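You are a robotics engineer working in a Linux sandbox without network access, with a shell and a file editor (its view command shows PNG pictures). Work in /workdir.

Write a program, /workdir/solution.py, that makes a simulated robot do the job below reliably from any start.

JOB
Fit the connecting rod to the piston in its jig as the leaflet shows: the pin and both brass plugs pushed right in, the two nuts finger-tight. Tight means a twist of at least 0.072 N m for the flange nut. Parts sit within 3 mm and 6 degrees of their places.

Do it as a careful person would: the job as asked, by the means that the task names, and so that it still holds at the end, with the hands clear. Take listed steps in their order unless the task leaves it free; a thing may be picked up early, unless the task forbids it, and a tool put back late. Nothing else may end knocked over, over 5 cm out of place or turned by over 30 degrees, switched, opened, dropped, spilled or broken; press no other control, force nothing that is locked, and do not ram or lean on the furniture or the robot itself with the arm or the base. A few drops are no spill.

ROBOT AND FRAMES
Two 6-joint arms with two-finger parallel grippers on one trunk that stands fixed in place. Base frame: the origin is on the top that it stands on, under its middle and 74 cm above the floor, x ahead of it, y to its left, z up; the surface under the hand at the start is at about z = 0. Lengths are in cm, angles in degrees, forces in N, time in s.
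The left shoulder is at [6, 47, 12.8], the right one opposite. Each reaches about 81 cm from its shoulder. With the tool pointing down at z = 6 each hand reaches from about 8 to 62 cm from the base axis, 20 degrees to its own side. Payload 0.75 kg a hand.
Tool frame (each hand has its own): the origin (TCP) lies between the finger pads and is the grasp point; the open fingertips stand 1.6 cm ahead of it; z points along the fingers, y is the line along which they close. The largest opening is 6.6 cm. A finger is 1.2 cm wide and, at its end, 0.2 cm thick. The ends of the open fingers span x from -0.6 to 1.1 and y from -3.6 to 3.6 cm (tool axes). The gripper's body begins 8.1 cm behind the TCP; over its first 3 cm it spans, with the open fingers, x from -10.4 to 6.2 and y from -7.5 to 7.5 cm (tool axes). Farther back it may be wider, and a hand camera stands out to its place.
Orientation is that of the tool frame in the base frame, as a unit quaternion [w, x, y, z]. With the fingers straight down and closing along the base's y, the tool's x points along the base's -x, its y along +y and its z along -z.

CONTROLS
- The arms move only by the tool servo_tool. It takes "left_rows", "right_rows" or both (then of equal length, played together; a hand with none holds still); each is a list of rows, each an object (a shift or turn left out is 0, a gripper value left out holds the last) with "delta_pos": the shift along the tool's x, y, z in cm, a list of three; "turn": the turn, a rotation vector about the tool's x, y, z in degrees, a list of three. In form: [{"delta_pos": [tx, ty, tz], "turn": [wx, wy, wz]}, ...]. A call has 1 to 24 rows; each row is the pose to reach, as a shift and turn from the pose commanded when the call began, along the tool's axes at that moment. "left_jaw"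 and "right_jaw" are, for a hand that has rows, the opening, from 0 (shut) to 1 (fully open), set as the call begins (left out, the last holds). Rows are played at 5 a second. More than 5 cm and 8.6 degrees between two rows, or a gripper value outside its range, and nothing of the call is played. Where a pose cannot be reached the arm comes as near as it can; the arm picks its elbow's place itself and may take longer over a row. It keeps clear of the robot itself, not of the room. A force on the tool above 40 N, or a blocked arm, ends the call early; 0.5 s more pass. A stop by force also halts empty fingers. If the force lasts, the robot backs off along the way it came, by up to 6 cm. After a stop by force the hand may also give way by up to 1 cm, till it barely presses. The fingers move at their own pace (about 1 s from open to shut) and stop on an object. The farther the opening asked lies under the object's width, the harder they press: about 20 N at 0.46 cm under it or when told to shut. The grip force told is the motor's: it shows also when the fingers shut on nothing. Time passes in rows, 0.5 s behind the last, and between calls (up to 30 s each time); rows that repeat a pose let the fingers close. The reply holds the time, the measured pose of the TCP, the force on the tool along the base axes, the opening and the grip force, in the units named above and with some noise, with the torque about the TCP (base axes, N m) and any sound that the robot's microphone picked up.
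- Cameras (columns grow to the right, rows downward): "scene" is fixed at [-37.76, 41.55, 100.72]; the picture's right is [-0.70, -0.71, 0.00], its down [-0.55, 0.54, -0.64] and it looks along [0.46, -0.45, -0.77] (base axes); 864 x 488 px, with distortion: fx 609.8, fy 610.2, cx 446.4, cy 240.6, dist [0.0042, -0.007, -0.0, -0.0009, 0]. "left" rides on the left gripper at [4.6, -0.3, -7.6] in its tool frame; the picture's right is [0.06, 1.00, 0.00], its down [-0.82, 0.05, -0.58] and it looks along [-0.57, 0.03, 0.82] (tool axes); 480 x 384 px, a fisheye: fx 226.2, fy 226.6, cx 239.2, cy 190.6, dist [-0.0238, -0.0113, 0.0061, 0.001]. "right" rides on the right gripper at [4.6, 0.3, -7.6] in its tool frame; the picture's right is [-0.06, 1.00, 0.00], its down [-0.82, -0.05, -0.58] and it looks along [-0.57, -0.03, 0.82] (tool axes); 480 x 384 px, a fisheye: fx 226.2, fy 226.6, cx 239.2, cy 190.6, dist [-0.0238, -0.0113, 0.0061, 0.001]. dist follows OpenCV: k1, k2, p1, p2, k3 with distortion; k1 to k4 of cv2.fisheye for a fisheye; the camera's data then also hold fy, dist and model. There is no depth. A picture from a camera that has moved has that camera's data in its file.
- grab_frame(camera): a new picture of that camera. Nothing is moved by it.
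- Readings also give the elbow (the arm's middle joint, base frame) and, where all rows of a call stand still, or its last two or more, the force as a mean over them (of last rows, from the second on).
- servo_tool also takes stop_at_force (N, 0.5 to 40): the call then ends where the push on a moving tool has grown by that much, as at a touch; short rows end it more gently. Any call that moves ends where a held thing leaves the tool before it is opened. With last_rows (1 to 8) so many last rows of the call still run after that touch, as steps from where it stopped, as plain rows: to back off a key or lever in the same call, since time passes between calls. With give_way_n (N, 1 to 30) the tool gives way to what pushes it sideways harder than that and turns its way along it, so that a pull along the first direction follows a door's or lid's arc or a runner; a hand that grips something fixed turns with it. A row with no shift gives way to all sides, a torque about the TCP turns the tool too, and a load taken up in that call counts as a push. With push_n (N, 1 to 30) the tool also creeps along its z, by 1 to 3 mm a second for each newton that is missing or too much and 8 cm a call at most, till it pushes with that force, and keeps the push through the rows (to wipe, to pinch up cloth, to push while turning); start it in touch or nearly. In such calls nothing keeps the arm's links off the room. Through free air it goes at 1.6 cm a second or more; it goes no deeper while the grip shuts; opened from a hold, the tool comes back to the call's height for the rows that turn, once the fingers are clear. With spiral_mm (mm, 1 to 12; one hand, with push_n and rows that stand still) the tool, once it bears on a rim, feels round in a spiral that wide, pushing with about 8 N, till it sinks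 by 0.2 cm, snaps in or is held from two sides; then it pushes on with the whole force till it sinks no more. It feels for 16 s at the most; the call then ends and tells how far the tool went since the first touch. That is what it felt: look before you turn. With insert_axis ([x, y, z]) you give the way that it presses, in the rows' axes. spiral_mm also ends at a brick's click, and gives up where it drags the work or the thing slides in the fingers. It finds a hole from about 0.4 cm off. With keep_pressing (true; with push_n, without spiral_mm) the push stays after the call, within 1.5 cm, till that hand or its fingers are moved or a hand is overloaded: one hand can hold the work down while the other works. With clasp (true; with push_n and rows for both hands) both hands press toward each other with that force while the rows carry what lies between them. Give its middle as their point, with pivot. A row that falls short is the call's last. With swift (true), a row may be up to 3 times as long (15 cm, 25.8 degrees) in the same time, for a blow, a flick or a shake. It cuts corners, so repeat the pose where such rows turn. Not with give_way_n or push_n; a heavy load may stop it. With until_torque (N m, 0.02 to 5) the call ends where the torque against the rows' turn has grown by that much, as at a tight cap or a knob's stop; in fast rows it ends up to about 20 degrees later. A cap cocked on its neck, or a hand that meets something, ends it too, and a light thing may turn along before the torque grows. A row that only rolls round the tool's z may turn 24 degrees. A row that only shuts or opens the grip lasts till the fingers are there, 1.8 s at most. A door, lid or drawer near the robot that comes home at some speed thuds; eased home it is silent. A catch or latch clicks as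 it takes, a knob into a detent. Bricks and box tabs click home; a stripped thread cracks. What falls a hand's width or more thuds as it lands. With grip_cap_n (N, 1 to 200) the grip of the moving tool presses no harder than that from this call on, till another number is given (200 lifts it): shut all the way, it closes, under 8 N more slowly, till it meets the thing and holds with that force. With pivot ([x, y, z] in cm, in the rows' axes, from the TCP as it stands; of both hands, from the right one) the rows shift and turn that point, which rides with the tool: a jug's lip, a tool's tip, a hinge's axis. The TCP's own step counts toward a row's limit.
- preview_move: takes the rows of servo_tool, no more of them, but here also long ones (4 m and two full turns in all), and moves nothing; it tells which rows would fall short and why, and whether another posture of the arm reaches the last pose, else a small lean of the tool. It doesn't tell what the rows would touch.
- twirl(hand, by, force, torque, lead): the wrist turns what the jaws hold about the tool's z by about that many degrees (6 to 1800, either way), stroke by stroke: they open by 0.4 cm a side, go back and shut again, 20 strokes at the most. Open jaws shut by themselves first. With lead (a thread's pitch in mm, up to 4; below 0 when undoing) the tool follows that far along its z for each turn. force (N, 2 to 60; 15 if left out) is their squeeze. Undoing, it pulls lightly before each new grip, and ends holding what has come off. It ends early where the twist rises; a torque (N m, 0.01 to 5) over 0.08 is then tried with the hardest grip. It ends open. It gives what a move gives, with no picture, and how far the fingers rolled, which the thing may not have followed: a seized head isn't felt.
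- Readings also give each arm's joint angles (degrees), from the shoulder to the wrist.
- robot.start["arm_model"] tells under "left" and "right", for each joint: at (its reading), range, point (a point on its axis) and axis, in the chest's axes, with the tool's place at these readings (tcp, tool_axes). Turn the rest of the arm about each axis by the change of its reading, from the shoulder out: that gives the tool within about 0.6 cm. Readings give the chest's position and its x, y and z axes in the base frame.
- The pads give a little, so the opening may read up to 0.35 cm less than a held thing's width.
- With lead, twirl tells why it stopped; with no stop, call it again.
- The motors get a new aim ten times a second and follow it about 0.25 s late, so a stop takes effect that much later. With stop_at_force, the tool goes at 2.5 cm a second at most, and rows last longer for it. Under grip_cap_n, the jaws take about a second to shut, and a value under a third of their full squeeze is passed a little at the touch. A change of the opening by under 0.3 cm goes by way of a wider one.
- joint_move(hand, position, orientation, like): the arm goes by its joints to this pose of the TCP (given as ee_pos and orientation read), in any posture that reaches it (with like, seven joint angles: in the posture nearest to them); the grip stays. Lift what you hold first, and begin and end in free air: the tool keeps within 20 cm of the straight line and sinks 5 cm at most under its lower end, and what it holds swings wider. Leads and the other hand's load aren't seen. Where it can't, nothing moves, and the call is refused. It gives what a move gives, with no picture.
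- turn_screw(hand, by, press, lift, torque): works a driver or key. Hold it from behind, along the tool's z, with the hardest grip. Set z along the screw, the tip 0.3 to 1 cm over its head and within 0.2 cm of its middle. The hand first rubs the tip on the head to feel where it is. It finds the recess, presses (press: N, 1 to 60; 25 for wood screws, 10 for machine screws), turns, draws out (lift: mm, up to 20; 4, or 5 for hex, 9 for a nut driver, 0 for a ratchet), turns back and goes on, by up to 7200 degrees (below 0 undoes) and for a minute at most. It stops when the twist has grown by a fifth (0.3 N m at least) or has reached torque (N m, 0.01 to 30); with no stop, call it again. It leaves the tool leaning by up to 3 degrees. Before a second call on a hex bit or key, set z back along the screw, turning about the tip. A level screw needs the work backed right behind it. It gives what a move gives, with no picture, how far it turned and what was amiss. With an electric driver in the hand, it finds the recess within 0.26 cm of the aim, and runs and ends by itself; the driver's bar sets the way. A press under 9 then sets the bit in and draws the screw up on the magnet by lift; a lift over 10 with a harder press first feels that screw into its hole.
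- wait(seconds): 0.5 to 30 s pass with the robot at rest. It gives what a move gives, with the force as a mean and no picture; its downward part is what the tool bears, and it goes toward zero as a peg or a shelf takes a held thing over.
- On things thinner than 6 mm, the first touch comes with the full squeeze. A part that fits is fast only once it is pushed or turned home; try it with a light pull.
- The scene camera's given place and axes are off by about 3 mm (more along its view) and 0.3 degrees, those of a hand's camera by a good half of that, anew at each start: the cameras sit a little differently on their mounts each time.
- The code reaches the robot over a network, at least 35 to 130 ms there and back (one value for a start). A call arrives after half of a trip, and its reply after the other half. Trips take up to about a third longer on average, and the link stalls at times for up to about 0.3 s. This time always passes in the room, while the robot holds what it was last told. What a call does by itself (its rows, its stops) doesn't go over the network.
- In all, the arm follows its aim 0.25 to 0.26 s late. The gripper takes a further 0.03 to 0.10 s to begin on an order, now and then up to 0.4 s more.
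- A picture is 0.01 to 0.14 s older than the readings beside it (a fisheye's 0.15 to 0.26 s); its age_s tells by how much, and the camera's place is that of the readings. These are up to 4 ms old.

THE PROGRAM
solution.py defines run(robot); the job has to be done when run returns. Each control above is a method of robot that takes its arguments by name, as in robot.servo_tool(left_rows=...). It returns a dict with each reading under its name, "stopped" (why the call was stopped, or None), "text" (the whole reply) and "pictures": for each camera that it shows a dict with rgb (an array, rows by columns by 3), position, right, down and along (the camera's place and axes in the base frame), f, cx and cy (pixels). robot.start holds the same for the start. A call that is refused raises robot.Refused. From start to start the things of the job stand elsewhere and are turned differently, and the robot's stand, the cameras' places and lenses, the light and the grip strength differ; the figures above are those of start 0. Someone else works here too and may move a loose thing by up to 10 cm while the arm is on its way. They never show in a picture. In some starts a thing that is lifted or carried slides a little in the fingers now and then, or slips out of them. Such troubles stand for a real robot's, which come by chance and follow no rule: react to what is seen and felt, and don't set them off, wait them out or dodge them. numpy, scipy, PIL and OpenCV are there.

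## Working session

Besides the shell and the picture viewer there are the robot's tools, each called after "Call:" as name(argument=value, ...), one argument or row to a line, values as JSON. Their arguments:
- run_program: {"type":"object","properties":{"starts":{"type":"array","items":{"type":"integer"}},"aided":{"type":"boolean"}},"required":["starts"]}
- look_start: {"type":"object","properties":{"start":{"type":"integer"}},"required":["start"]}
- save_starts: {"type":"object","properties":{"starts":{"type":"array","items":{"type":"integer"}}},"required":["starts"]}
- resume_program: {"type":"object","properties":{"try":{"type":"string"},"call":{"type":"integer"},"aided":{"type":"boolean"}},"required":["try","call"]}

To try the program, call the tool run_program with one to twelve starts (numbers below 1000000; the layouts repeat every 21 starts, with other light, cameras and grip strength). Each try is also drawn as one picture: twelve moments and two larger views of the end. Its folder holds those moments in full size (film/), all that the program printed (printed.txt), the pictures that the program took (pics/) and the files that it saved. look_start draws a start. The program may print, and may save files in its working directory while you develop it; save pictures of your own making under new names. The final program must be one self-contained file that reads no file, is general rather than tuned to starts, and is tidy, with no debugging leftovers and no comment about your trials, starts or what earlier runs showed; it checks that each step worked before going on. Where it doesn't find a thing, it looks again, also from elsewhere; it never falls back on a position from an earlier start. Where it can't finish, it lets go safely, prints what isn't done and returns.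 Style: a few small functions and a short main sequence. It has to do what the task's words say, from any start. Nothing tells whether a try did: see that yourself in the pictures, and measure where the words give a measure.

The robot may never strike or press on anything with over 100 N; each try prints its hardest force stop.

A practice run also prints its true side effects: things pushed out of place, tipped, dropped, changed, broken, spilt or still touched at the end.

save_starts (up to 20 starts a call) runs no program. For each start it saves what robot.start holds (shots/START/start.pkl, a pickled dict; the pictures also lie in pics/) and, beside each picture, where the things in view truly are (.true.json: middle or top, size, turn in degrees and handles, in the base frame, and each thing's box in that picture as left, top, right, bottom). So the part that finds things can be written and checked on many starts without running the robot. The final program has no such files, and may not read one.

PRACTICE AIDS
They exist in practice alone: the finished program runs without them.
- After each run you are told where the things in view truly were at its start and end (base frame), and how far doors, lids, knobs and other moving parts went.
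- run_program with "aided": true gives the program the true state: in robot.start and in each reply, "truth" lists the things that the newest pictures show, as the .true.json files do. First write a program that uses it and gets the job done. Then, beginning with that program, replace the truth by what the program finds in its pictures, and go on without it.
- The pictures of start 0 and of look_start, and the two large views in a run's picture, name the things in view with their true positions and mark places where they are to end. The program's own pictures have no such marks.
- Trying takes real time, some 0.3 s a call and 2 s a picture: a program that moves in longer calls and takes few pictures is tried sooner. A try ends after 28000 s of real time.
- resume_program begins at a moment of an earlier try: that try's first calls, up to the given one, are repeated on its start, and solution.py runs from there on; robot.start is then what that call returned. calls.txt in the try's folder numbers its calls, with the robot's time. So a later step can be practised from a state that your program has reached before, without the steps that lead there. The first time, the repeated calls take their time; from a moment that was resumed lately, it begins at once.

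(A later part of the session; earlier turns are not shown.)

Call:
resume_program(
  try="029_start2",
  call=292,
  aided=true,
)

```text
start 2: the program ran to its end; ended at 656 s after 23 calls; force stops 0; side effects: none; picture: runs/030_start2/film.png
truly, at the start (base frame, cm): connecting rod middle [-0.7, -26.0, 9.0], turned 115.0 degrees; gudgeon pin middle [29.4, -35.7, 0.8], turned -173.0 degrees; pin plug middle [28.5, -26.4, 0.7], turned -56.0 degrees; pin plug middle [31.7, -40.5, 0.7], turned 78.0 degrees; rod shell middle [9.7, -5.3, 1.8], turned -46.0 degrees; setting mandrel middle [19.9, -5.9, 2.7], turned 120.0 degrees; rod cap middle [21.3, 8.0, 1.1], turned -16.0 degrees; flange nut middle [30.8, 19.1, 0.5], turned -147.0 degrees; flange nut middle [15.0, 25.8, 0.5], turned 99.0 degrees; pin holder middle [22.0, -36.0, 1.1], turned 90.0 degrees; piston middle [14.0, -10.0, 7.1], turned 90.0 degrees; rod holder middle [-0.7, -26.0, 6.1], turned 115.0 degrees; nut holder middle [21.0, 19.0, 0.9], turned 90.0 degrees
truly, at the end (base frame, cm): connecting rod middle [14.0, -10.0, 13.3], turned 90.0 degrees; gudgeon pin middle [14.0, -9.6, 7.2], turned 92.0 degrees; pin plug middle [14.0, 5.6, 0.7], turned 63.0 degrees; pin plug middle [14.1, -11.7, 7.2], turned -87.0 degrees; rod shell middle [9.7, -5.3, 1.8], turned -46.0 degrees; setting mandrel middle [19.9, -5.9, 2.7], turned 120.0 degrees; rod cap middle [21.3, 8.0, 1.1], turned -16.0 degrees; flange nut middle [30.8, 19.1, 0.5], turned -147.0 degrees; flange nut middle [15.0, 25.8, 0.5], turned 99.0 degrees; piston middle [14.0, -10.0, 7.1], turned 93.0 degrees; mandrel holder middle [9.0, 14.0, 1.1], turned 90.0 degrees; nut holder middle [21.0, 19.0, 0.9], turned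 90.0 degrees; rod holder middle [-0.6, -26.4, 6.1], turned 115.0 degrees; pin holder middle [22.0, -36.0, 1.1], turned 90.0 degrees; leaflet middle [-23.0, 5.0, 13.3], turned 82.0 degrees
start p [13.49, -6.44, 7.77] gap 1.46 F [0.6, 10.6, 2.9] [(' pin', [14.0, -9.7, 7.2], 87.0, 1), ('plug', [14.1, -7.6, 7.2], 86.0, 168), ('plug', [13.9, -11.7, 7.2], -93.0, 12)] 
1.5 p [13.63, -6.49, 7.62] gap 1.52 F [0.3, 6.9, -0.7] [(' pin', [14.0, -9.6, 7.2], 91.0, 1), ('plug', [13.5, 5.8, 0.7], 78.0, 92), ('plug', [14.0, -11.7, 7.2], -89.0, 13)] 
1.6 p [13.84, -6.63, 7.77] gap 1.58 F [1.1, 4.3, 0.1] [(' pin', [14.0, -9.7, 7.2], 92.0, 1), ('plug', [14.0, 5.6, 0.7], 63.0, 43), ('plug', [14.1, -11.7, 7.2], -87.0, 13)] 
1.8 p [13.82, -6.69, 7.78] gap 1.84 F [2.2, 2.8, 1.0] [(' pin', [14.0, -9.7, 7.2], 92.0, 2), ('plug', [14.0, 5.6, 0.7], 63.0, 43), ('plug', [14.1, -11.7, 7.2], -87.0, 13)] 
2.1 p [13.71, -6.71, 7.83] gap 2.12 F [0.7, 3.9, 0.0] [(' pin', [14.0, -9.6, 7.2], 92.0, 2), ('plug', [14.0, 5.6, 0.7], 63.0, 43), ('plug', [14.1, -11.7, 7.2], -87.0, 13)] 
2.6 p [13.9, -6.78, 7.89] gap 2.59 F [-0.2, 1.3, 1.0] [(' pin', [14.0, -9.6, 7.2], 93.0, 2), ('plug', [14.0, 5.6, 0.7], 63.0, 43), ('plug', [14.1, -11.7, 7.2], -87.0, 13)] 
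0.4 p [13.89, -6.78, 7.89] gap 2.59 F [1.3, -2.2, 0.9] [(' pin', [14.0, -9.6, 7.2], 93.0, 2), ('plug', [14.0, 5.6, 0.7], 63.0, 43), ('plug', [14.1, -11.7, 7.2], -87.0, 13)] 
0.4 p [13.85, -6.63, 7.89] gap 2.59 F [1.7, -3.5, 0.1] [(' pin', [14.0, -9.6, 7.2], 93.0, 2), ('plug', [14.0, 5.6, 0.7], 63.0, 43), ('plug', [14.1, -11.7, 7.2], -87.0, 13)] 
0.4 p [13.59, -6.39, 8.05] gap 2.62 F [0.7, -4.1, -1.0] [(' pin', [14.0, -9.6, 7.2], 92.0, 2), ('plug', [14.0, 5.6, 0.7], 63.0, 43), ('plug', [14.1, -11.7, 7.2], -87.0, 13)] 
0.4 p [13.54, -6.2, 8.38] gap 2.62 F [1.0, -3.4, 0.0] [(' pin', [14.0, -9.6, 7.2], 92.0, 2), ('plug', [14.0, 5.6, 0.7], 63.0, 43), ('plug', [14.1, -11.7, 7.2], -87.0, 13)] 
1 p [13.35, -5.62, 9.25] gap 2.62 F [0.6, -4.0, -1.9] [(' pin', [14.0, -9.6, 7.2], 92.0, 2), ('plug', [14.0, 5.6, 0.7], 63.0, 43), ('plug', [14.1, -11.7, 7.2], -87.0, 13)] 
1.9 p [13.06, -4.46, 10.85] gap 2.62 F [0.4, -2.9, -1.3] [(' pin', [14.0, -9.6, 7.2], 92.0, 2), ('plug', [14.0, 5.6, 0.7], 63.0, 43), ('plug', [14.1, -11.7, 7.2], -87.0, 13)]
```

```bash
cd /workdir && grep -E "^\[(28[3-9]|29[0-2]) " runs/029_start2/log.txt | grep -E "settle|advance|in hand|offset|piston" | cut -c1-150 | sed -E 's/ +/ /g'; cat > solution.py <<'EOF'
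import numpy as np
WAY,UP,SIDE=np.array([-.766,0,.643]),np.array([-.643,0,-.766]),np.array([0,1.,0])
def run(robot):
    r=robot.start; h='left' if r['left_gripper_width']<2 else 'right'
    def show(tag,r):
        p=robot.grab_frame(camera=h)
        print(tag,'p',r[h+'_ee_pos'],'gap',r[h+'_gripper_width'],'F',r[h+'_force'],[(t['name'][-4:],t['centre'],t['yaw'],t['tilt']) for t in p['truth'] if t['name'] in('pin plug','gudgeon pin')],r.get('stopped') or '')
    def mv(d): return robot.servo_tool(**{h+'_rows':[{'delta_pos':list(d)}]*2})
    show('start',r)
    for d in (.15,.15,.15,.15):
        show(-d,mv(-d*WAY))
    r=robot.servo_tool(**{h+'_rows':[{}]*3,h+'_jaw':2.6/6.6}); show('open',r)
    show('back',mv(np.array([0,0,-3.])))
EOF
```

```text
[283 629s] in hand plug 1.43 [ 0.42 0.01 -0.01 -0.58 0.44 0.16 -0.25 -1.4 ] True TRUE [([14.3, -4.2, 6.3], 89.0, 169), ([13.9, -11.6, 7.2], -94.0, 
[283 629s] jig offset 0.46 [0.14 0.06 0.03] ERR [ 0.03 -0.08 -0.04]
[283 629s] piston 0.42 -2.66 [([14.0, -10.0, 7.1], 87.0, 0)]
[284 632s] settle [-0.47 -0.68 0.98] [ 0.88 -1.46 -0.46]
[285 635s] settle [0.01 0.05 0.02] [-0.13 0.15 0.15]
[286 636s] advance 0.55 [-0.16 -1.76 -0.02] [0.3, 3.0, 0.2]
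[287 637s] advance 1.1 [-0.07 -1.24 0.04] [0.3, 3.7, -0.3]
[288 638s] advance 1.65 [-0.05 -0.68 0.05] [-0.5, 3.0, -0.5]
[289 640s] advance 2.2 [-0.03 -0.11 0.03] [-0.4, 4.4, 0.4]
[290 640s] advance 2.31 [-0.03 -0.07 0.03] [-0.4, 4.6, 0.6]
[291 642s] advance 2.41 [-0.03 -0.07 0.04] [0.5, 6.5, 0.9]
[292 642s] advance 2.51 [-0.01 -0.08 0.04] [-0.6, 10.7, 3.1]
```

Call:
resume_program(
  try="029_start2",
  call=292,
  aided=true,
)

```text
start 2: the program ran to its end; ended at 650 s after 13 calls; force stops 0; side effects: none; picture: runs/031_start2/film.png
truly, at the start (base frame, cm): connecting rod middle [-0.7, -26.0, 9.0], turned 115.0 degrees; gudgeon pin middle [29.4, -35.7, 0.8], turned -173.0 degrees; pin plug middle [28.5, -26.4, 0.7], turned -56.0 degrees; pin plug middle [31.7, -40.5, 0.7], turned 78.0 degrees; rod shell middle [9.7, -5.3, 1.8], turned -46.0 degrees; setting mandrel middle [19.9, -5.9, 2.7], turned 120.0 degrees; rod cap middle [21.3, 8.0, 1.1], turned -16.0 degrees; flange nut middle [30.8, 19.1, 0.5], turned -147.0 degrees; flange nut middle [15.0, 25.8, 0.5], turned 99.0 degrees; pin holder middle [22.0, -36.0, 1.1], turned 90.0 degrees; piston middle [14.0, -10.0, 7.1], turned 90.0 degrees; rod holder middle [-0.7, -26.0, 6.1], turned 115.0 degrees; nut holder middle [21.0, 19.0, 0.9], turned 90.0 degrees
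truly, at the end (base frame, cm): connecting rod middle [14.0, -10.0, 13.3], turned 89.0 degrees; gudgeon pin middle [14.0, -9.6, 7.2], turned 88.0 degrees; pin plug middle [14.5, 0.6, 1.0], turned -88.0 degrees; pin plug middle [13.9, -11.7, 7.2], turned -92.0 degrees; rod shell middle [9.7, -5.3, 1.8], turned -46.0 degrees; setting mandrel middle [19.9, -5.9, 2.7], turned 120.0 degrees; rod cap middle [21.3, 8.0, 1.1], turned -16.0 degrees; flange nut middle [30.8, 19.1, 0.5], turned -147.0 degrees; flange nut middle [15.0, 25.8, 0.5], turned 99.0 degrees; piston middle [14.0, -10.0, 7.1], turned 88.0 degrees; mandrel holder middle [9.0, 14.0, 1.1], turned 90.0 degrees; nut holder middle [21.0, 19.0, 0.9], turned 90.0 degrees; rod holder middle [-0.6, -26.4, 6.1], turned 115.0 degrees; pin holder middle [22.0, -36.0, 1.1], turned 90.0 degrees; leaflet middle [-23.0, 5.0, 13.3], turned 82.0 degrees
start p [13.49, -6.44, 7.77] gap 1.46 F [0.6, 10.6, 2.9] [('plug', [14.1, -7.6, 7.2], 86.0, 168), ('plug', [13.9, -11.7, 7.2], -93.0, 12)] 
-0.15 p [13.5, -6.45, 7.77] gap 1.46 F [-0.2, 9.4, 2.8] [('plug', [14.1, -7.6, 7.2], 86.0, 168), ('plug', [13.9, -11.7, 7.2], -93.0, 12)] 
-0.15 p [13.5, -6.45, 7.77] gap 1.46 F [0.4, 7.4, 4.1] [('plug', [14.2, -7.6, 7.2], 86.0, 168), ('plug', [13.9, -11.7, 7.2], -93.0, 12)] 
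-0.15 p [13.5, -6.44, 7.76] gap 1.46 F [-0.9, 4.3, 3.3] [('plug', [14.2, -7.6, 7.2], 86.0, 168), ('plug', [13.9, -11.7, 7.2], -93.0, 12)] 
-0.15 p [13.5, -6.43, 7.76] gap 1.46 F [1.7, 2.7, 1.5] [('plug', [14.1, -7.6, 7.2], 86.0, 168), ('plug', [13.9, -11.7, 7.2], -93.0, 12)] 
open p [13.52, -6.48, 7.82] gap 2.64 F [0.9, -1.5, 1.0] [(' pin', [14.0, -9.6, 7.2], 88.0, 0), ('plug', [14.5, 0.6, 1.0], -88.0, 90), ('plug', [13.9, -11.7, 7.2], -92.0, 12)] 
back p [13.09, -4.79, 9.61] gap 2.64 F [0.4, -4.0, -1.6] [(' pin', [14.0, -9.6, 7.2], 88.0, 0), ('plug', [14.5, 0.6, 1.0], -88.0, 90), ('plug', [13.9, -11.7, 7.2], -92.0, 12)]
```

```bash
cd /workdir && cp tmp/driver.py solution.py && cat solution.py && wc -l src/*.py && cat src/k_steps.py
```

```text
import sys; sys.path.insert(0,'/workdir')
from dev import drive
def run(robot): drive(robot)
   88 src/a_geometry.py
  140 src/b_shapes.py
  199 src/c_pictures.py
  148 src/d_arm.py
   53 src/e_calibration.py
  190 src/f_bench.py
   93 src/g_parts.py
  132 src/h_station.py
   75 src/i_finding.py
  213 src/j_handling.py
  203 src/k_steps.py
 1534 total
# ---------------------------------------------------------------- the steps

ORDER = (ROD, PIN, PLUG, PLUG, SHELL, MANDREL, CAP, NUT, NUT)
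SHROUD = apply(Ry(90), tube(0.84, 2.5, -2.85, 2.85))
PUSHERS = [at(z=-0.3) @ Ry(180 - lean) @ at(0.17, 0, -1.6) for lean in (40, 31)]
PUSHES = {PIN: (2.45, 3.2), PLUG: (2.75, 1.5)}      # how far from the middle the fingertips end, and their stroke


def install(station, part, seats, finish, home=None):
    """Find a part, bring it to one of its seats and finish it there, over again until that has worked.

    Its home is a pose at which to look for it first. Gives the seat.
    """
    sources = [] if home is None else [home]
    for _ in range(10):
        try:
            if station.load:
                lay_aside(station)
            T, pictures = find(station, part, sources)
            arm, grip, tool, goals = choose(station, station.room_about(pictures, part, T), part, T, seats)
            take(station, part, T, arm, grip, tool)
            seat, reached = insert(station, goals)
            if seat.on_bench:
                station.leads.append((part, seat.pose[:3, 3]))
                let_go(station, arm, grip.width + PLAY)
            else:
                sources = [seat.pose] if seat.way[2] else []
                station.leads.append((part, seat.short(seat.free)[:3, 3]))
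                finish(station, part, seat, reached)
                station.forget(part, seat.short(seat.free))
                station.fitted += 1
                return seat
        except (Trouble, station.refused) as trouble:
            note("TROUBLE", part.name, trouble)
    raise Lost(f"the {part.name} could not be fitted")


def drop_in(station, part, seat, _):
    """Let a part go and see that it sits in its place."""
    let_go(station, station.load.arm, station.load.grip.width + PLAY)
    merit, T, _ = examine(station, part, seat.pose)
    miss = six(inv(seat.pose) @ T)
    if merit > FAINT:
        station.set_known(**{part.name: moved(T, part.shape.solids)})
    if merit < FAINT or norm(miss[:3]) > 0.4 or norm(miss[4:]) > 8:
        raise Trouble(f"the {part.name} does not sit right")


def bore_seats(jig, centre, sides, *distances):
    poses = [(jig @ Rz(side) @ at(centre, 0, BORE) @ Rx(roll), roll) for side in sides for roll in (0, 20, -20, 40, -40)]
    return [Seat(T, jig[:3, 0] * round(T[:3, 0] @ jig[:3, 0]), *distances, cost=abs(roll) / 8) for T, roll in poses]


def side_of(station, seat):
    return 180 * (seat.way @ station.jig[:3, 0] < 0)


def push_home(station, part, side):
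    """Push a part that stands out of the bore right in with the shut fingertips. Tells whether it is there."""
    (depth, stroke), tail = PUSHES[part], part.shape.points[:, 0].min()
    seats, pushed = bore_seats(station.jig, -depth, [side], stroke, 0), False
    for _ in range(5):
        _, seat, arm, hold = min([(*best_seat(station, arm, hold, seats), arm, hold)
                                  for arm, hold in product(station.arms, PUSHERS)], key=RANK)
        with suppress(Trouble):
            picture = station.look(arm, seat.pose @ hold @ at(z=-LIFT))
            goal = jig_offset(station, picture, True) @ seat.pose
            merit, T = match([picture], part, [goal @ at(-tail)], np.outer(np.linspace(-2, 0.7, 55), seat.way),
                             [0.2, 0.02, 0.02, 0.1, 0.1, 0.1], 1, [apply(goal @ at(depth), SHROUD)], goal)
            end = depth - apply(inv(goal) @ T, (tail, 0, 0))[0]
            note("pushed", part.name, pushed, merit, end)
            if pushed and (merit < FAINT or end < 3):
                return merit > FAINT
            arm.grip(0)
            arm.settle(goal @ at(-stroke) @ hold, TIP, seat.way, 0.1, 4)
            start = arm.aim
            pushed = arm.advance(goal @ hold, TIP, seat.way) < 0.3
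            arm.move(start, 1)
    raise Lost(f"the {part.name} sticks in the bore")


def push_in(station, part, seat, _):
    """Let a part go in the bore and push it home."""
    let_go(station, station.load.arm, 2.6)
    if not push_home(station, part, side_of(station, seat)):
        raise Trouble(f"the {part.name} has not stayed in the bore")


def fit_plugs(station, side):
    """The second plug may push the first one out a little, so that one is pushed once more."""
    seats = [bore_seats(station.jig, -1.8, [side + turn], 2.8, 0.45, 0.3) for turn in (0, 180)]
    for each in seats:
        install(station, PLUG, each, push_in)
    if not push_home(station, PLUG, side):
        station.fitted -= 1
        install(station, PLUG, seats[0], push_in)


def top_seats(T, *distances, turns=HALVES, roll=None):
    return [Seat(T @ turn, -UP, *distances, roll=roll) for turn in turns]


def big_end(station):
    """Where the big end of the rod stands now: the jig's pockets leave it some play along the pin."""
    place = station.jig @ at(z=SPLIT)
    with suppress(Trouble):
        merit, T, _ = examine(station, ROD, place)
        if merit > FAINT:
            miss = inv(place) @ T
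            place = place @ at(np.clip(miss[0, 3], -0.3, 0.3)) @ Rz(heading(miss[:, 0]))
    station.set_known(**{ROD.name: moved(place, ROD.shape.solids)})
    return place


def hover(arm, target):
    """Bring the fingertips to a height and about over a point."""
    for _ in range(5):
        miss = target - apply(arm.tool, (0, 0, 1.6))
        note("hover", miss)
        if abs(miss[2]) < 0.12 and norm(miss[:2]) < 0.25:
            break
        arm.move(at(*(miss * [0.5, 0.5, 0.8])) @ arm.aim, 0.5)


def run_down(arm, foot, height):
    """Turn the held nut stroke by stroke, from a height over its foot, till it stops."""
    while True:
        start = arm.joints[5]
        stopped = arm.roll(125 - start, until_torque=0.07)
        height -= PITCH * (arm.joints[5] - start) / 360
        note("stroke", start, arm.joints[5] - start, stopped, height, apply(arm.tool, (0, 0, 1.6)) - foot, arm.gap)
        slipped = arm.gap < 0.9
        arm.grip(2.4)
        if slipped or height < (0.3 if stopped else -0.3) or abs(arm.joints[5] - start) < 10:
            return
        arm.roll(-60 * ((arm.joints[5] + 135) // 60))
        hover(arm, foot + UP * (max(height, 0) + 0.45))
        arm.grip(0)


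def tighten(arm, foot):
    """Take the nut in the middle of the pads and turn it about its axis. Tells whether it has held against that."""
    arm.move(at(z=2) @ arm.aim, 1)
    tool = at(*(foot + 0.42 * UP)) @ Rz(heading(arm.tool[:, 0]) + 180 + 60 * (arm.joints[5] > 60)) @ DOWN @ at(*-TIP)
    arm.move(at(z=2) @ tool)
    arm.settle(at(z=1) @ tool, TIP, -UP, 0.1, 3)
    arm.advance(tool, TIP, -UP)
    arm.grip(0)
    start, gap, before = arm.joints[5], arm.gap, arm.reply[arm.name + "_torque"]
    stopped = arm.follow([arm.aim @ at(*TIP) @ Rz(angle) @ at(*-TIP) for angle in np.linspace(1.5, 33, 22)], until_torque=0.11)
    note("tightened", stopped, arm.joints[5] - start, gap, arm.gap, before, arm.reply[arm.name + "_torque"])
    return 0.9 < gap < 1.6 and (stopped or arm.gap > gap + 0.08)


def screw_on(station, part, seat, reached):
    """Run a nut down its stud, tighten it and see that it is down."""
    arm, station.load = station.load.arm, None
    foot, height = np.r_[apply(arm.tool, (0.115, 0, 1.6))[:2], reached[2, 3] - seat.release], seat.release
    start = arm.aim
    for attempt in range(4):
        tight = False
        with suppress(Trouble):
            if attempt:
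                station.go(arm, at(z=3) @ start, 2.4)
                hover(arm, foot + UP * (height + 0.45))
                arm.grip(0)
            run_down(arm, foot, height)
            tight = tighten(arm, foot)
        let_go(station, arm, 2.6)
        merit, T, _ = examine(station, part, at(*seat.pose[:3, 3]) @ Rz(heading(arm.tool[:, 0]) + 180))
        miss = T[:3, 3] - seat.pose[:3, 3]
        if merit < DOUBTFUL or norm(miss[:2]) > 0.4:
            raise Trouble("the nut has not stayed on its stud")
        if tight and miss[2] < 0.2:
            return
        height = max(miss[2], 0)
    raise Lost("the nut does not come tight")


def assemble(station):
    station.survey()
    station.calibrate()
    install(station, ROD, top_seats(station.jig @ at(z=SPLIT), 4.3, 0.05), drop_in, station.find_holder())
    seat = install(station, PIN, bore_seats(station.jig, 0, (0, 180), 5.7, 2.35, 0.9), push_in)
    fit_plugs(station, side_of(station, seat))
    for part, *distances in ((SHELL, 2.2, 0.5), (MANDREL, 2.6, 0.05), (CAP, 4, 0.8)):
        install(station, part, top_seats(big_end(station), *distances), drop_in)
    for y in (STUD_Y, -STUD_Y):
        stud = big_end(station) @ at(0, y, CAP_HEIGHT)
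        install(station, NUT, top_seats(stud, 1.7, 0.75, 0.2, turns=[Rz(a) for a in AROUND], roll=-115), screw_on)


def run(robot):
    station = Station(robot)
    try:
        assemble(station)
    except (Trouble, Lost, robot.Refused) as trouble:
        print(f"Stopped because {trouble}. Not done:", ", ".join(part.name for part in ORDER[station.fitted:]))
    with suppress(Trouble, robot.Refused):
        if station.load:
            lay_aside(station)
        if station.busy:
            station.park(station.busy)
```

```bash
cd /workdir && cat src/j_handling.py && cat src/i_finding.py
```

```text
# ---------------------------------------------------------------- choosing a grip

UP, TIP, PLAY, STEEPEST = np.array([0, 0, 1.0]), np.array([0.315, 0, 1.6]), 0.9, -0.47


@dataclass
class Seat:
    """Where a part is to go along a way. It is free, and it is let go, so far short of there."""
    pose: np.ndarray
    way: np.ndarray
    free: float
    release: float
    slack: float = 0.25     # by which it may stop short of that
    cost: float = 0
    roll: float = None      # that the wrist should have there
    on_bench: bool = False

    def short(self, distance):
        return at(*(-distance * self.way)) @ self.pose


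def bench_seat(T):
    return Seat(T, -UP, 2, 0.1, np.inf, on_bench=True)


def best_seat(station, arm, hold, seats):
    """The seat that an arm serves best with the tool at hold in the part's frame, and the cost of it."""
    def cost(seat):
        tool = seat.short(seat.release) @ hold
        twist = 0 if seat.roll is None else abs(arm.joints_for(tool)[5] - seat.roll) / 30
        return seat.cost + twist + station.room.cost(arm, tool) + arm.strain(seat.short(seat.free + 1) @ hold)
    return min([(cost(seat), seat) for seat in seats], key=RANK)


def grips_at(room, arms, part, T, grips):
    """The ways to take a part that lies at T, the cheapest first: cost, arm, grip and tool pose."""
    tools = [(grip, T @ turn @ grip.pose) for grip, turn in product(grips, part.turns)]
    options = [(grip.cost + room.grip_cost(arm, tool, grip.width + PLAY), arm, grip, tool)
               for grip, tool in tools if tool[2, 2] < STEEPEST for arm in arms]
    return sorted([option for option in options if option[0] < np.inf], key=RANK)


def direct_grip(station, room, part, T, seat_costs):
    """The cheapest grip with which a part at T goes to its seat."""
    options = [(cost + seat_costs[arm, grip], arm, grip, tool)
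               for (arm, grip), onward in seat_costs.items() if onward < np.inf
               for cost, _, _, tool in grips_at(room, [arm], part, T, [grip])]
    return min(options, key=RANK, default=(np.inf,))


def free_places(station, part):
    """Poses on bare bench, the nearest to the jig first."""
    bare = cv2.erode(np.uint8(station.bench & (station.heights < 0.5) & ~around(np.zeros(2), 11)), disc(part.size[0] / 2 + 2.5))
    places = sorted(GRID[::14, ::14][bare[::14, ::14] > 0], key=lambda place: norm((place - station.jig[:2, 3]) * [1, 2]))
    return [at(*place) @ Rz(yaw) for place in places[:24] for yaw in AROUND]


def detour(station, part, picks, seat_costs, limit):
    """The cheapest of some picks that lays a part on the bench such that it can be fitted from there, and that seat."""
    room, places, onward = Room(station.heights, station.exact), free_places(station, part), {}
    best = (limit, None, None)
    for pick, (rank, lays) in product(picks, enumerate(part.lays)):
        cost, arm, grip, _ = pick
        for (k, lay), turn in product(enumerate(lays), part.turns):
            for n, place in enumerate(places if (lay @ turn @ grip.pose)[2, 2] < STEEPEST else []):
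                if cost + 40 * rank + 2 > best[0]:
                    break
                total = cost + 40 * rank + room.grip_cost(arm, at(z=0.1) @ place @ lay @ turn @ grip.pose, grip.width + PLAY)
                if rank == 0 and total < best[0]:
                    if (n, k) not in onward:
                        onward[n, k] = direct_grip(station, room, part, place @ lays[0], seat_costs)[0]
                    total += onward[n, k]
                if total < best[0]:
                    best = (total, pick, bench_seat(place @ lay @ turn))
    return best


def choose(station, room, part, T, seats):
    """The arm, grip and tool pose with which to take a part, and its seats: its own, or one on the bench first."""
    seat_costs = {(arm, grip): best_seat(station, arm, grip.pose, seats)[0] for arm, grip in product(station.arms, part.grips)}
    cost, *direct = direct_grip(station, room, part, T, seat_costs)
    picks = grips_at(room, station.arms, part, T, part.spare + part.grips)
    least = min(seat_costs.values())
    total, pick, seat = detour(station, part, picks, {key: c - least for key, c in seat_costs.items()}, min(cost - least - 10, 150))
    note("choose", part.name, "direct", cost, "seat", least, "detour", total, pick and (pick[0], pick[1].name, six(seat.pose)))
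    if pick:
        return *pick[1:], [seat]
    if not direct:
        raise Trouble(f"the {part.name} is out of reach")
    return *direct, seats


# ---------------------------------------------------------------- taking and placing

class Load:
    """A part in a hand."""

    def __init__(self, arm, part, grip, pose):
        self.arm, self.part, self.grip, self.pose = arm, part, grip, pose
        self.origin = arm.tool @ pose

    @property
    def points(self):
        return apply(self.pose, self.part.shape.points[::4])

    def measure(self):
        """See how the part really sits between the fingers, where it may have slid. Gives the picture."""
        picture = self.arm.look()
        if self.arm.gap < 0.7:
            raise Trouble(f"the {self.part.name} has slipped out")
        tool, shape = picture.tool, self.part.shape
        poses = [tool @ at(*TIP) @ Ry(angle) @ at(*-TIP) @ self.pose for angle in range(-18, 19, 2)]
        slid = search([picture], shape, poses, lattice(-0.5, 0.5, 0, 0, -0.3, 0.8, 0.05) @ tool[:3, :3].T)[:3]
        fits = [fit([picture], shape, T, [0.1, 0.02, 0.1, 0.3, 2, 0.5], (4, 3, 2, 2, 2), axes=tool)[:2]
                for T in [tool @ self.pose, *slid]]
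        T, score = max([(fits[0][0], 1.15 * fits[0][1]), *fits[1:]], key=itemgetter(1))
        note("in hand", self.part.name, self.arm.gap, np.array([[s, *six(at(*-TIP) @ inv(tool) @ F @ inv(self.pose) @ at(*TIP))[::2]] for F, s in fits[:2]]).ravel(), T is fits[0][0])
        if score > 0.2:
            self.pose = inv(tool) @ T
        return picture


def take(station, part, T, arm, grip, tool):
    """Take a part that was seen at T, with a last look from just above it."""
    station.leads.append((part, T[:3, 3]))
    station.go(arm, tool @ at(z=-LIFT), grip.width + PLAY, hold=2)
    merit, seen = match([arm.look()], part, [T], lattice(-1.2, 1.2, -1.2, 1.2, 0, 0, 0.05),
                        [0.3, 0.3, 0.05, 1, 1, 4], 1, station.others(part))
    note("last look", part.name, merit, seen[:3, 3] - T[:3, 3], six(seen @ inv(T))[3:])
    if merit < FAINT:
        raise Trouble(f"the {part.name} is no longer there")
    aim, way = seen @ inv(T) @ tool, unit(tool[:3, 2] - 1.5 * UP)
    arm.shunned.append(tool)
    arm.settle(at(*(-2.2 * way)) @ aim, TIP, way, 0.1, 4)
    arm.advance(aim, TIP, way, 7)
    if norm(apply(aim, TIP) - apply(arm.tool, TIP)) < 0.45:
        arm.grip(0)
    miss = six(at(*-TIP) @ inv(arm.tool) @ aim @ at(*TIP))
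    note("gripped", part.name, arm.gap, miss)
    if abs(arm.gap - grip.width) > 0.35:
        let_go(station, arm, grip.width + PLAY)
        raise Trouble(f"the {part.name} was not gripped well")
    arm.shunned.pop()
    station.load = Load(arm, part, grip, at(*TIP) @ pose(miss * [1, 0, 1, 0, 1, 0]) @ at(*-TIP) @ inv(grip.pose))
    station.set_known(**{part.name: []})
    station.forget(part, T)
    arm.move(at(z=LIFT + 1) @ arm.aim, 1.5, 2)
    station.load.measure()


def let_go(station, arm, gap):
    arm.grip(gap)
    station.load = None
    arm.move(arm.aim @ at(z=-LIFT), 1.5, 2)


def jig_offset(station, picture, bore):
    """The small correction of poses by which the jig lies where a picture shows it; for the bore, the piston's turn too."""
    load, jig = station.load, station.jig
    others = station.known[ROD.name] + (moved(picture.tool @ load.pose, load.part.shape.solids) if load else [])
    starts = [jig, *search([picture], JIG, [jig], lattice(*[-0.6, 0.6] * 3, 0.18), others)]
    T, score, _ = max([fit([picture], JIG, T, [1, 1, 1, 0.15, 0.15, 0.15], (6, 4, 3, 2, 2), others) for T in starts], key=itemgetter(1))
    note("jig offset", score, apply(T @ inv(jig), picture.tool[:3, 3]) - picture.tool[:3, 3])
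    if bore:
        turned = search([picture], PISTON, [T @ Rz(yaw) for yaw in range(-6, 7)], np.zeros((1, 3)), others)[0]
        turned, sure, _ = fit([picture], PISTON, turned, [0.005] * 3 + [0.02, 0.02, 2], (2, 2), others)
        note("piston", sure, six(inv(T) @ turned)[5])
        T = turned if sure > 0.3 else T
    return T @ inv(jig) if score > 0.35 else at()


def insert(station, seats):
    """Bring the load to the best of some seats, trying a little to each side where it meets a rim.

    Gives that seat, and the pose that the part has reached.
    """
    load, arm = station.load, station.load.arm
    cost, seat = best_seat(station, arm, inv(load.pose), seats)
    way = seat.way @ seat.pose[:3, :3]
    nose = way * (load.part.shape.points @ way).max()
    for attempt, offset in enumerate([(0, 0), (0, 0), (0.13, 0), (-0.13, 0), (0, 0.1), (0, -0.1)]):
        if best_seat(station, arm, inv(load.pose), [seat])[0] > min(cost + 8, 60):
            raise Trouble(f"the {load.part.name} is not held so that it can be fitted")
        if attempt == 0:
            station.go(arm, seat.short(seat.free + 1.5) @ inv(load.pose))
        arm.move(seat.short(seat.free + 0.5) @ inv(load.pose), 1, 2)
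        picture = load.measure()
        sideways = picture.tool[:3, 1]
        shift = at(*(offset[0] * np.cross(sideways, seat.way) + offset[1] * sideways))
        shift = shift if seat.on_bench else shift @ jig_offset(station, picture, seat.way[2] == 0)
        point, goal = apply(load.pose, nose), shift @ seat.short(seat.release)
        arm.settle(shift @ seat.short(seat.free) @ inv(load.pose), point, seat.way, 0.06 if seat.slack < 2 else 0.3, 6)
        start = arm.aim
        missing = arm.advance(goal @ inv(load.pose), point, seat.way)
        note("inserted", load.part.name, missing, offset, apply(inv(shift @ seat.pose) @ arm.tool, (-0.17, 0, 1.6)), apply(inv(shift @ seat.pose) @ arm.tool @ load.pose, (0, 0, 0)))
        if missing < seat.slack:
            return seat, at(*(-missing * seat.way)) @ goal
        arm.move(at(*-seat.way) @ start, 1)
    raise Trouble(f"the {load.part.name} does not go in")


def lay_aside(station):
    """Lay what a hand holds on the bench, or else put it back where it was taken."""
    load = station.load
    if load.arm.gap > 0.7:
        seats = [bench_seat(place @ lay @ turn) for place in free_places(station, load.part)[::5]
                 for lays in load.part.lays for lay in lays for turn in load.part.turns
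                 if (lay @ turn @ inv(load.pose))[2, 2] < STEEPEST]
        insert(station, seats or [Seat(load.origin, -UP, LIFT, 0.1, 0.4, on_bench=True)])
    station.leads.append((load.part, load.arm.tool[:3, 3]))
    let_go(station, load.arm, load.grip.width + PLAY)


# ---------------------------------------------------------------- finding parts

RIVALS = {PLUG: NUT, NUT: PLUG}
FAINT, DOUBTFUL, SURE = 0.12, 0.17, 0.26


def stripes(pictures, T):
    """How far the shading of a pin at T runs along it, as that of a polished cylinder does (0 to 1)."""
    sums = np.zeros(2)
    for picture in pictures:
        ends = picture.pixels(apply(T, [(-1.5, 0, 0), (1.5, 0, 0)]))
        inside = cv2.erode(picture.silhouette(PIN.shape, T), np.ones((7, 7))) > 0
        (c, s), (gx, gy) = unit(ends[1] - ends[0]), (g[inside] for g in picture.gradients())
        sums += norm(gx * s - gy * c, axis=1).sum(), (norm(gx * c + gy * s, axis=1) + 0.5).sum()
    return min(sums[0] / (4 * sums[1] + 1), 1)


def spot(station, pictures, part, place):
    """The likeliest part of a kind within 12 cm of a place: its merit and its pose."""
    i, j = cells(place)
    grid, best = GRID[max(i - 48, 0):i + 48, max(j - 48, 0):j + 48], (0, None)
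    for score, patch in patches(plan_view(pictures, grid), grid, part.size, part.colour, 24 if part is PIN else 4):
        if best[0] < SURE and score > 0.12:
            merit, T = recognise(pictures, part, patch[:3, 3])
            merit *= np.sqrt(stripes(pictures, T)) if part is PIN else 1
            rival = recognise(pictures, RIVALS[part], patch[:3, 3])[0] if part in RIVALS else 0
            note("spot", part.name, score, merit, rival, six(T))
            if rival > max(merit, DOUBTFUL):
                station.leads.append((RIVALS[part], T[:3, 3]))
            else:
                best = max(best, (merit, T), key=RANK)
    return best


def locate(station, part):
    """The pose of a loose part and close pictures of it. The bench is surveyed anew where it is not found."""
    for attempt in range(3):
        if attempt:
            station.survey()
            station.map()
        leads = [place for kind, place in station.leads[::-1] if kind is part]
        station.leads = [lead for lead in station.leads if lead[0] is not part]
        best = (DOUBTFUL, None, None)
        for place in leads[:2] + [T[:3, 3] for _, T in patches(station.plan, GRID, part.size, part.colour, 4)]:
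            if best[0] < SURE and all(norm(place[:2] - other[:2]) > 1.5 for _, other in station.leads):
                note("look for", part.name, place)
                pictures = station.inspect([*place[:2], 1], (17, 22, 28))
                if len(pictures) > 1:
                    best = max(best, (*spot(station, pictures, part, place), pictures), key=RANK)
        if best[2]:
            return best[1:]
    raise Lost(f"the {part.name} is not to be found")


def examine(station, part, T):
    """Look at a part that should be about at T among the known things: its merit, its pose and the pictures."""
    pictures = station.inspect(T[:3, 3], (17, 22, 28), 2)
    if not pictures:
        raise Trouble(f"there is no view of the {part.name}")
    merit, found = match(pictures, part, tilts(part, T, 12), lattice(*[-0.8, 0.8] * 3, 0.1), [0.3] * 3 + [8] * 3, 3,
                         station.others(part))
    note("examine", part.name, merit, six(inv(T) @ found))
    return merit, found, pictures


def find(station, part, sources):
    """The pose of a part and close pictures of it: at one of some likely poses, or else on the bench."""
    for source in sources:
        merit, T, pictures = examine(station, part, source)
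        if merit > DOUBTFUL:
            return T, pictures
    station.set_known(**{part.name: []})
    return locate(station, part)
```

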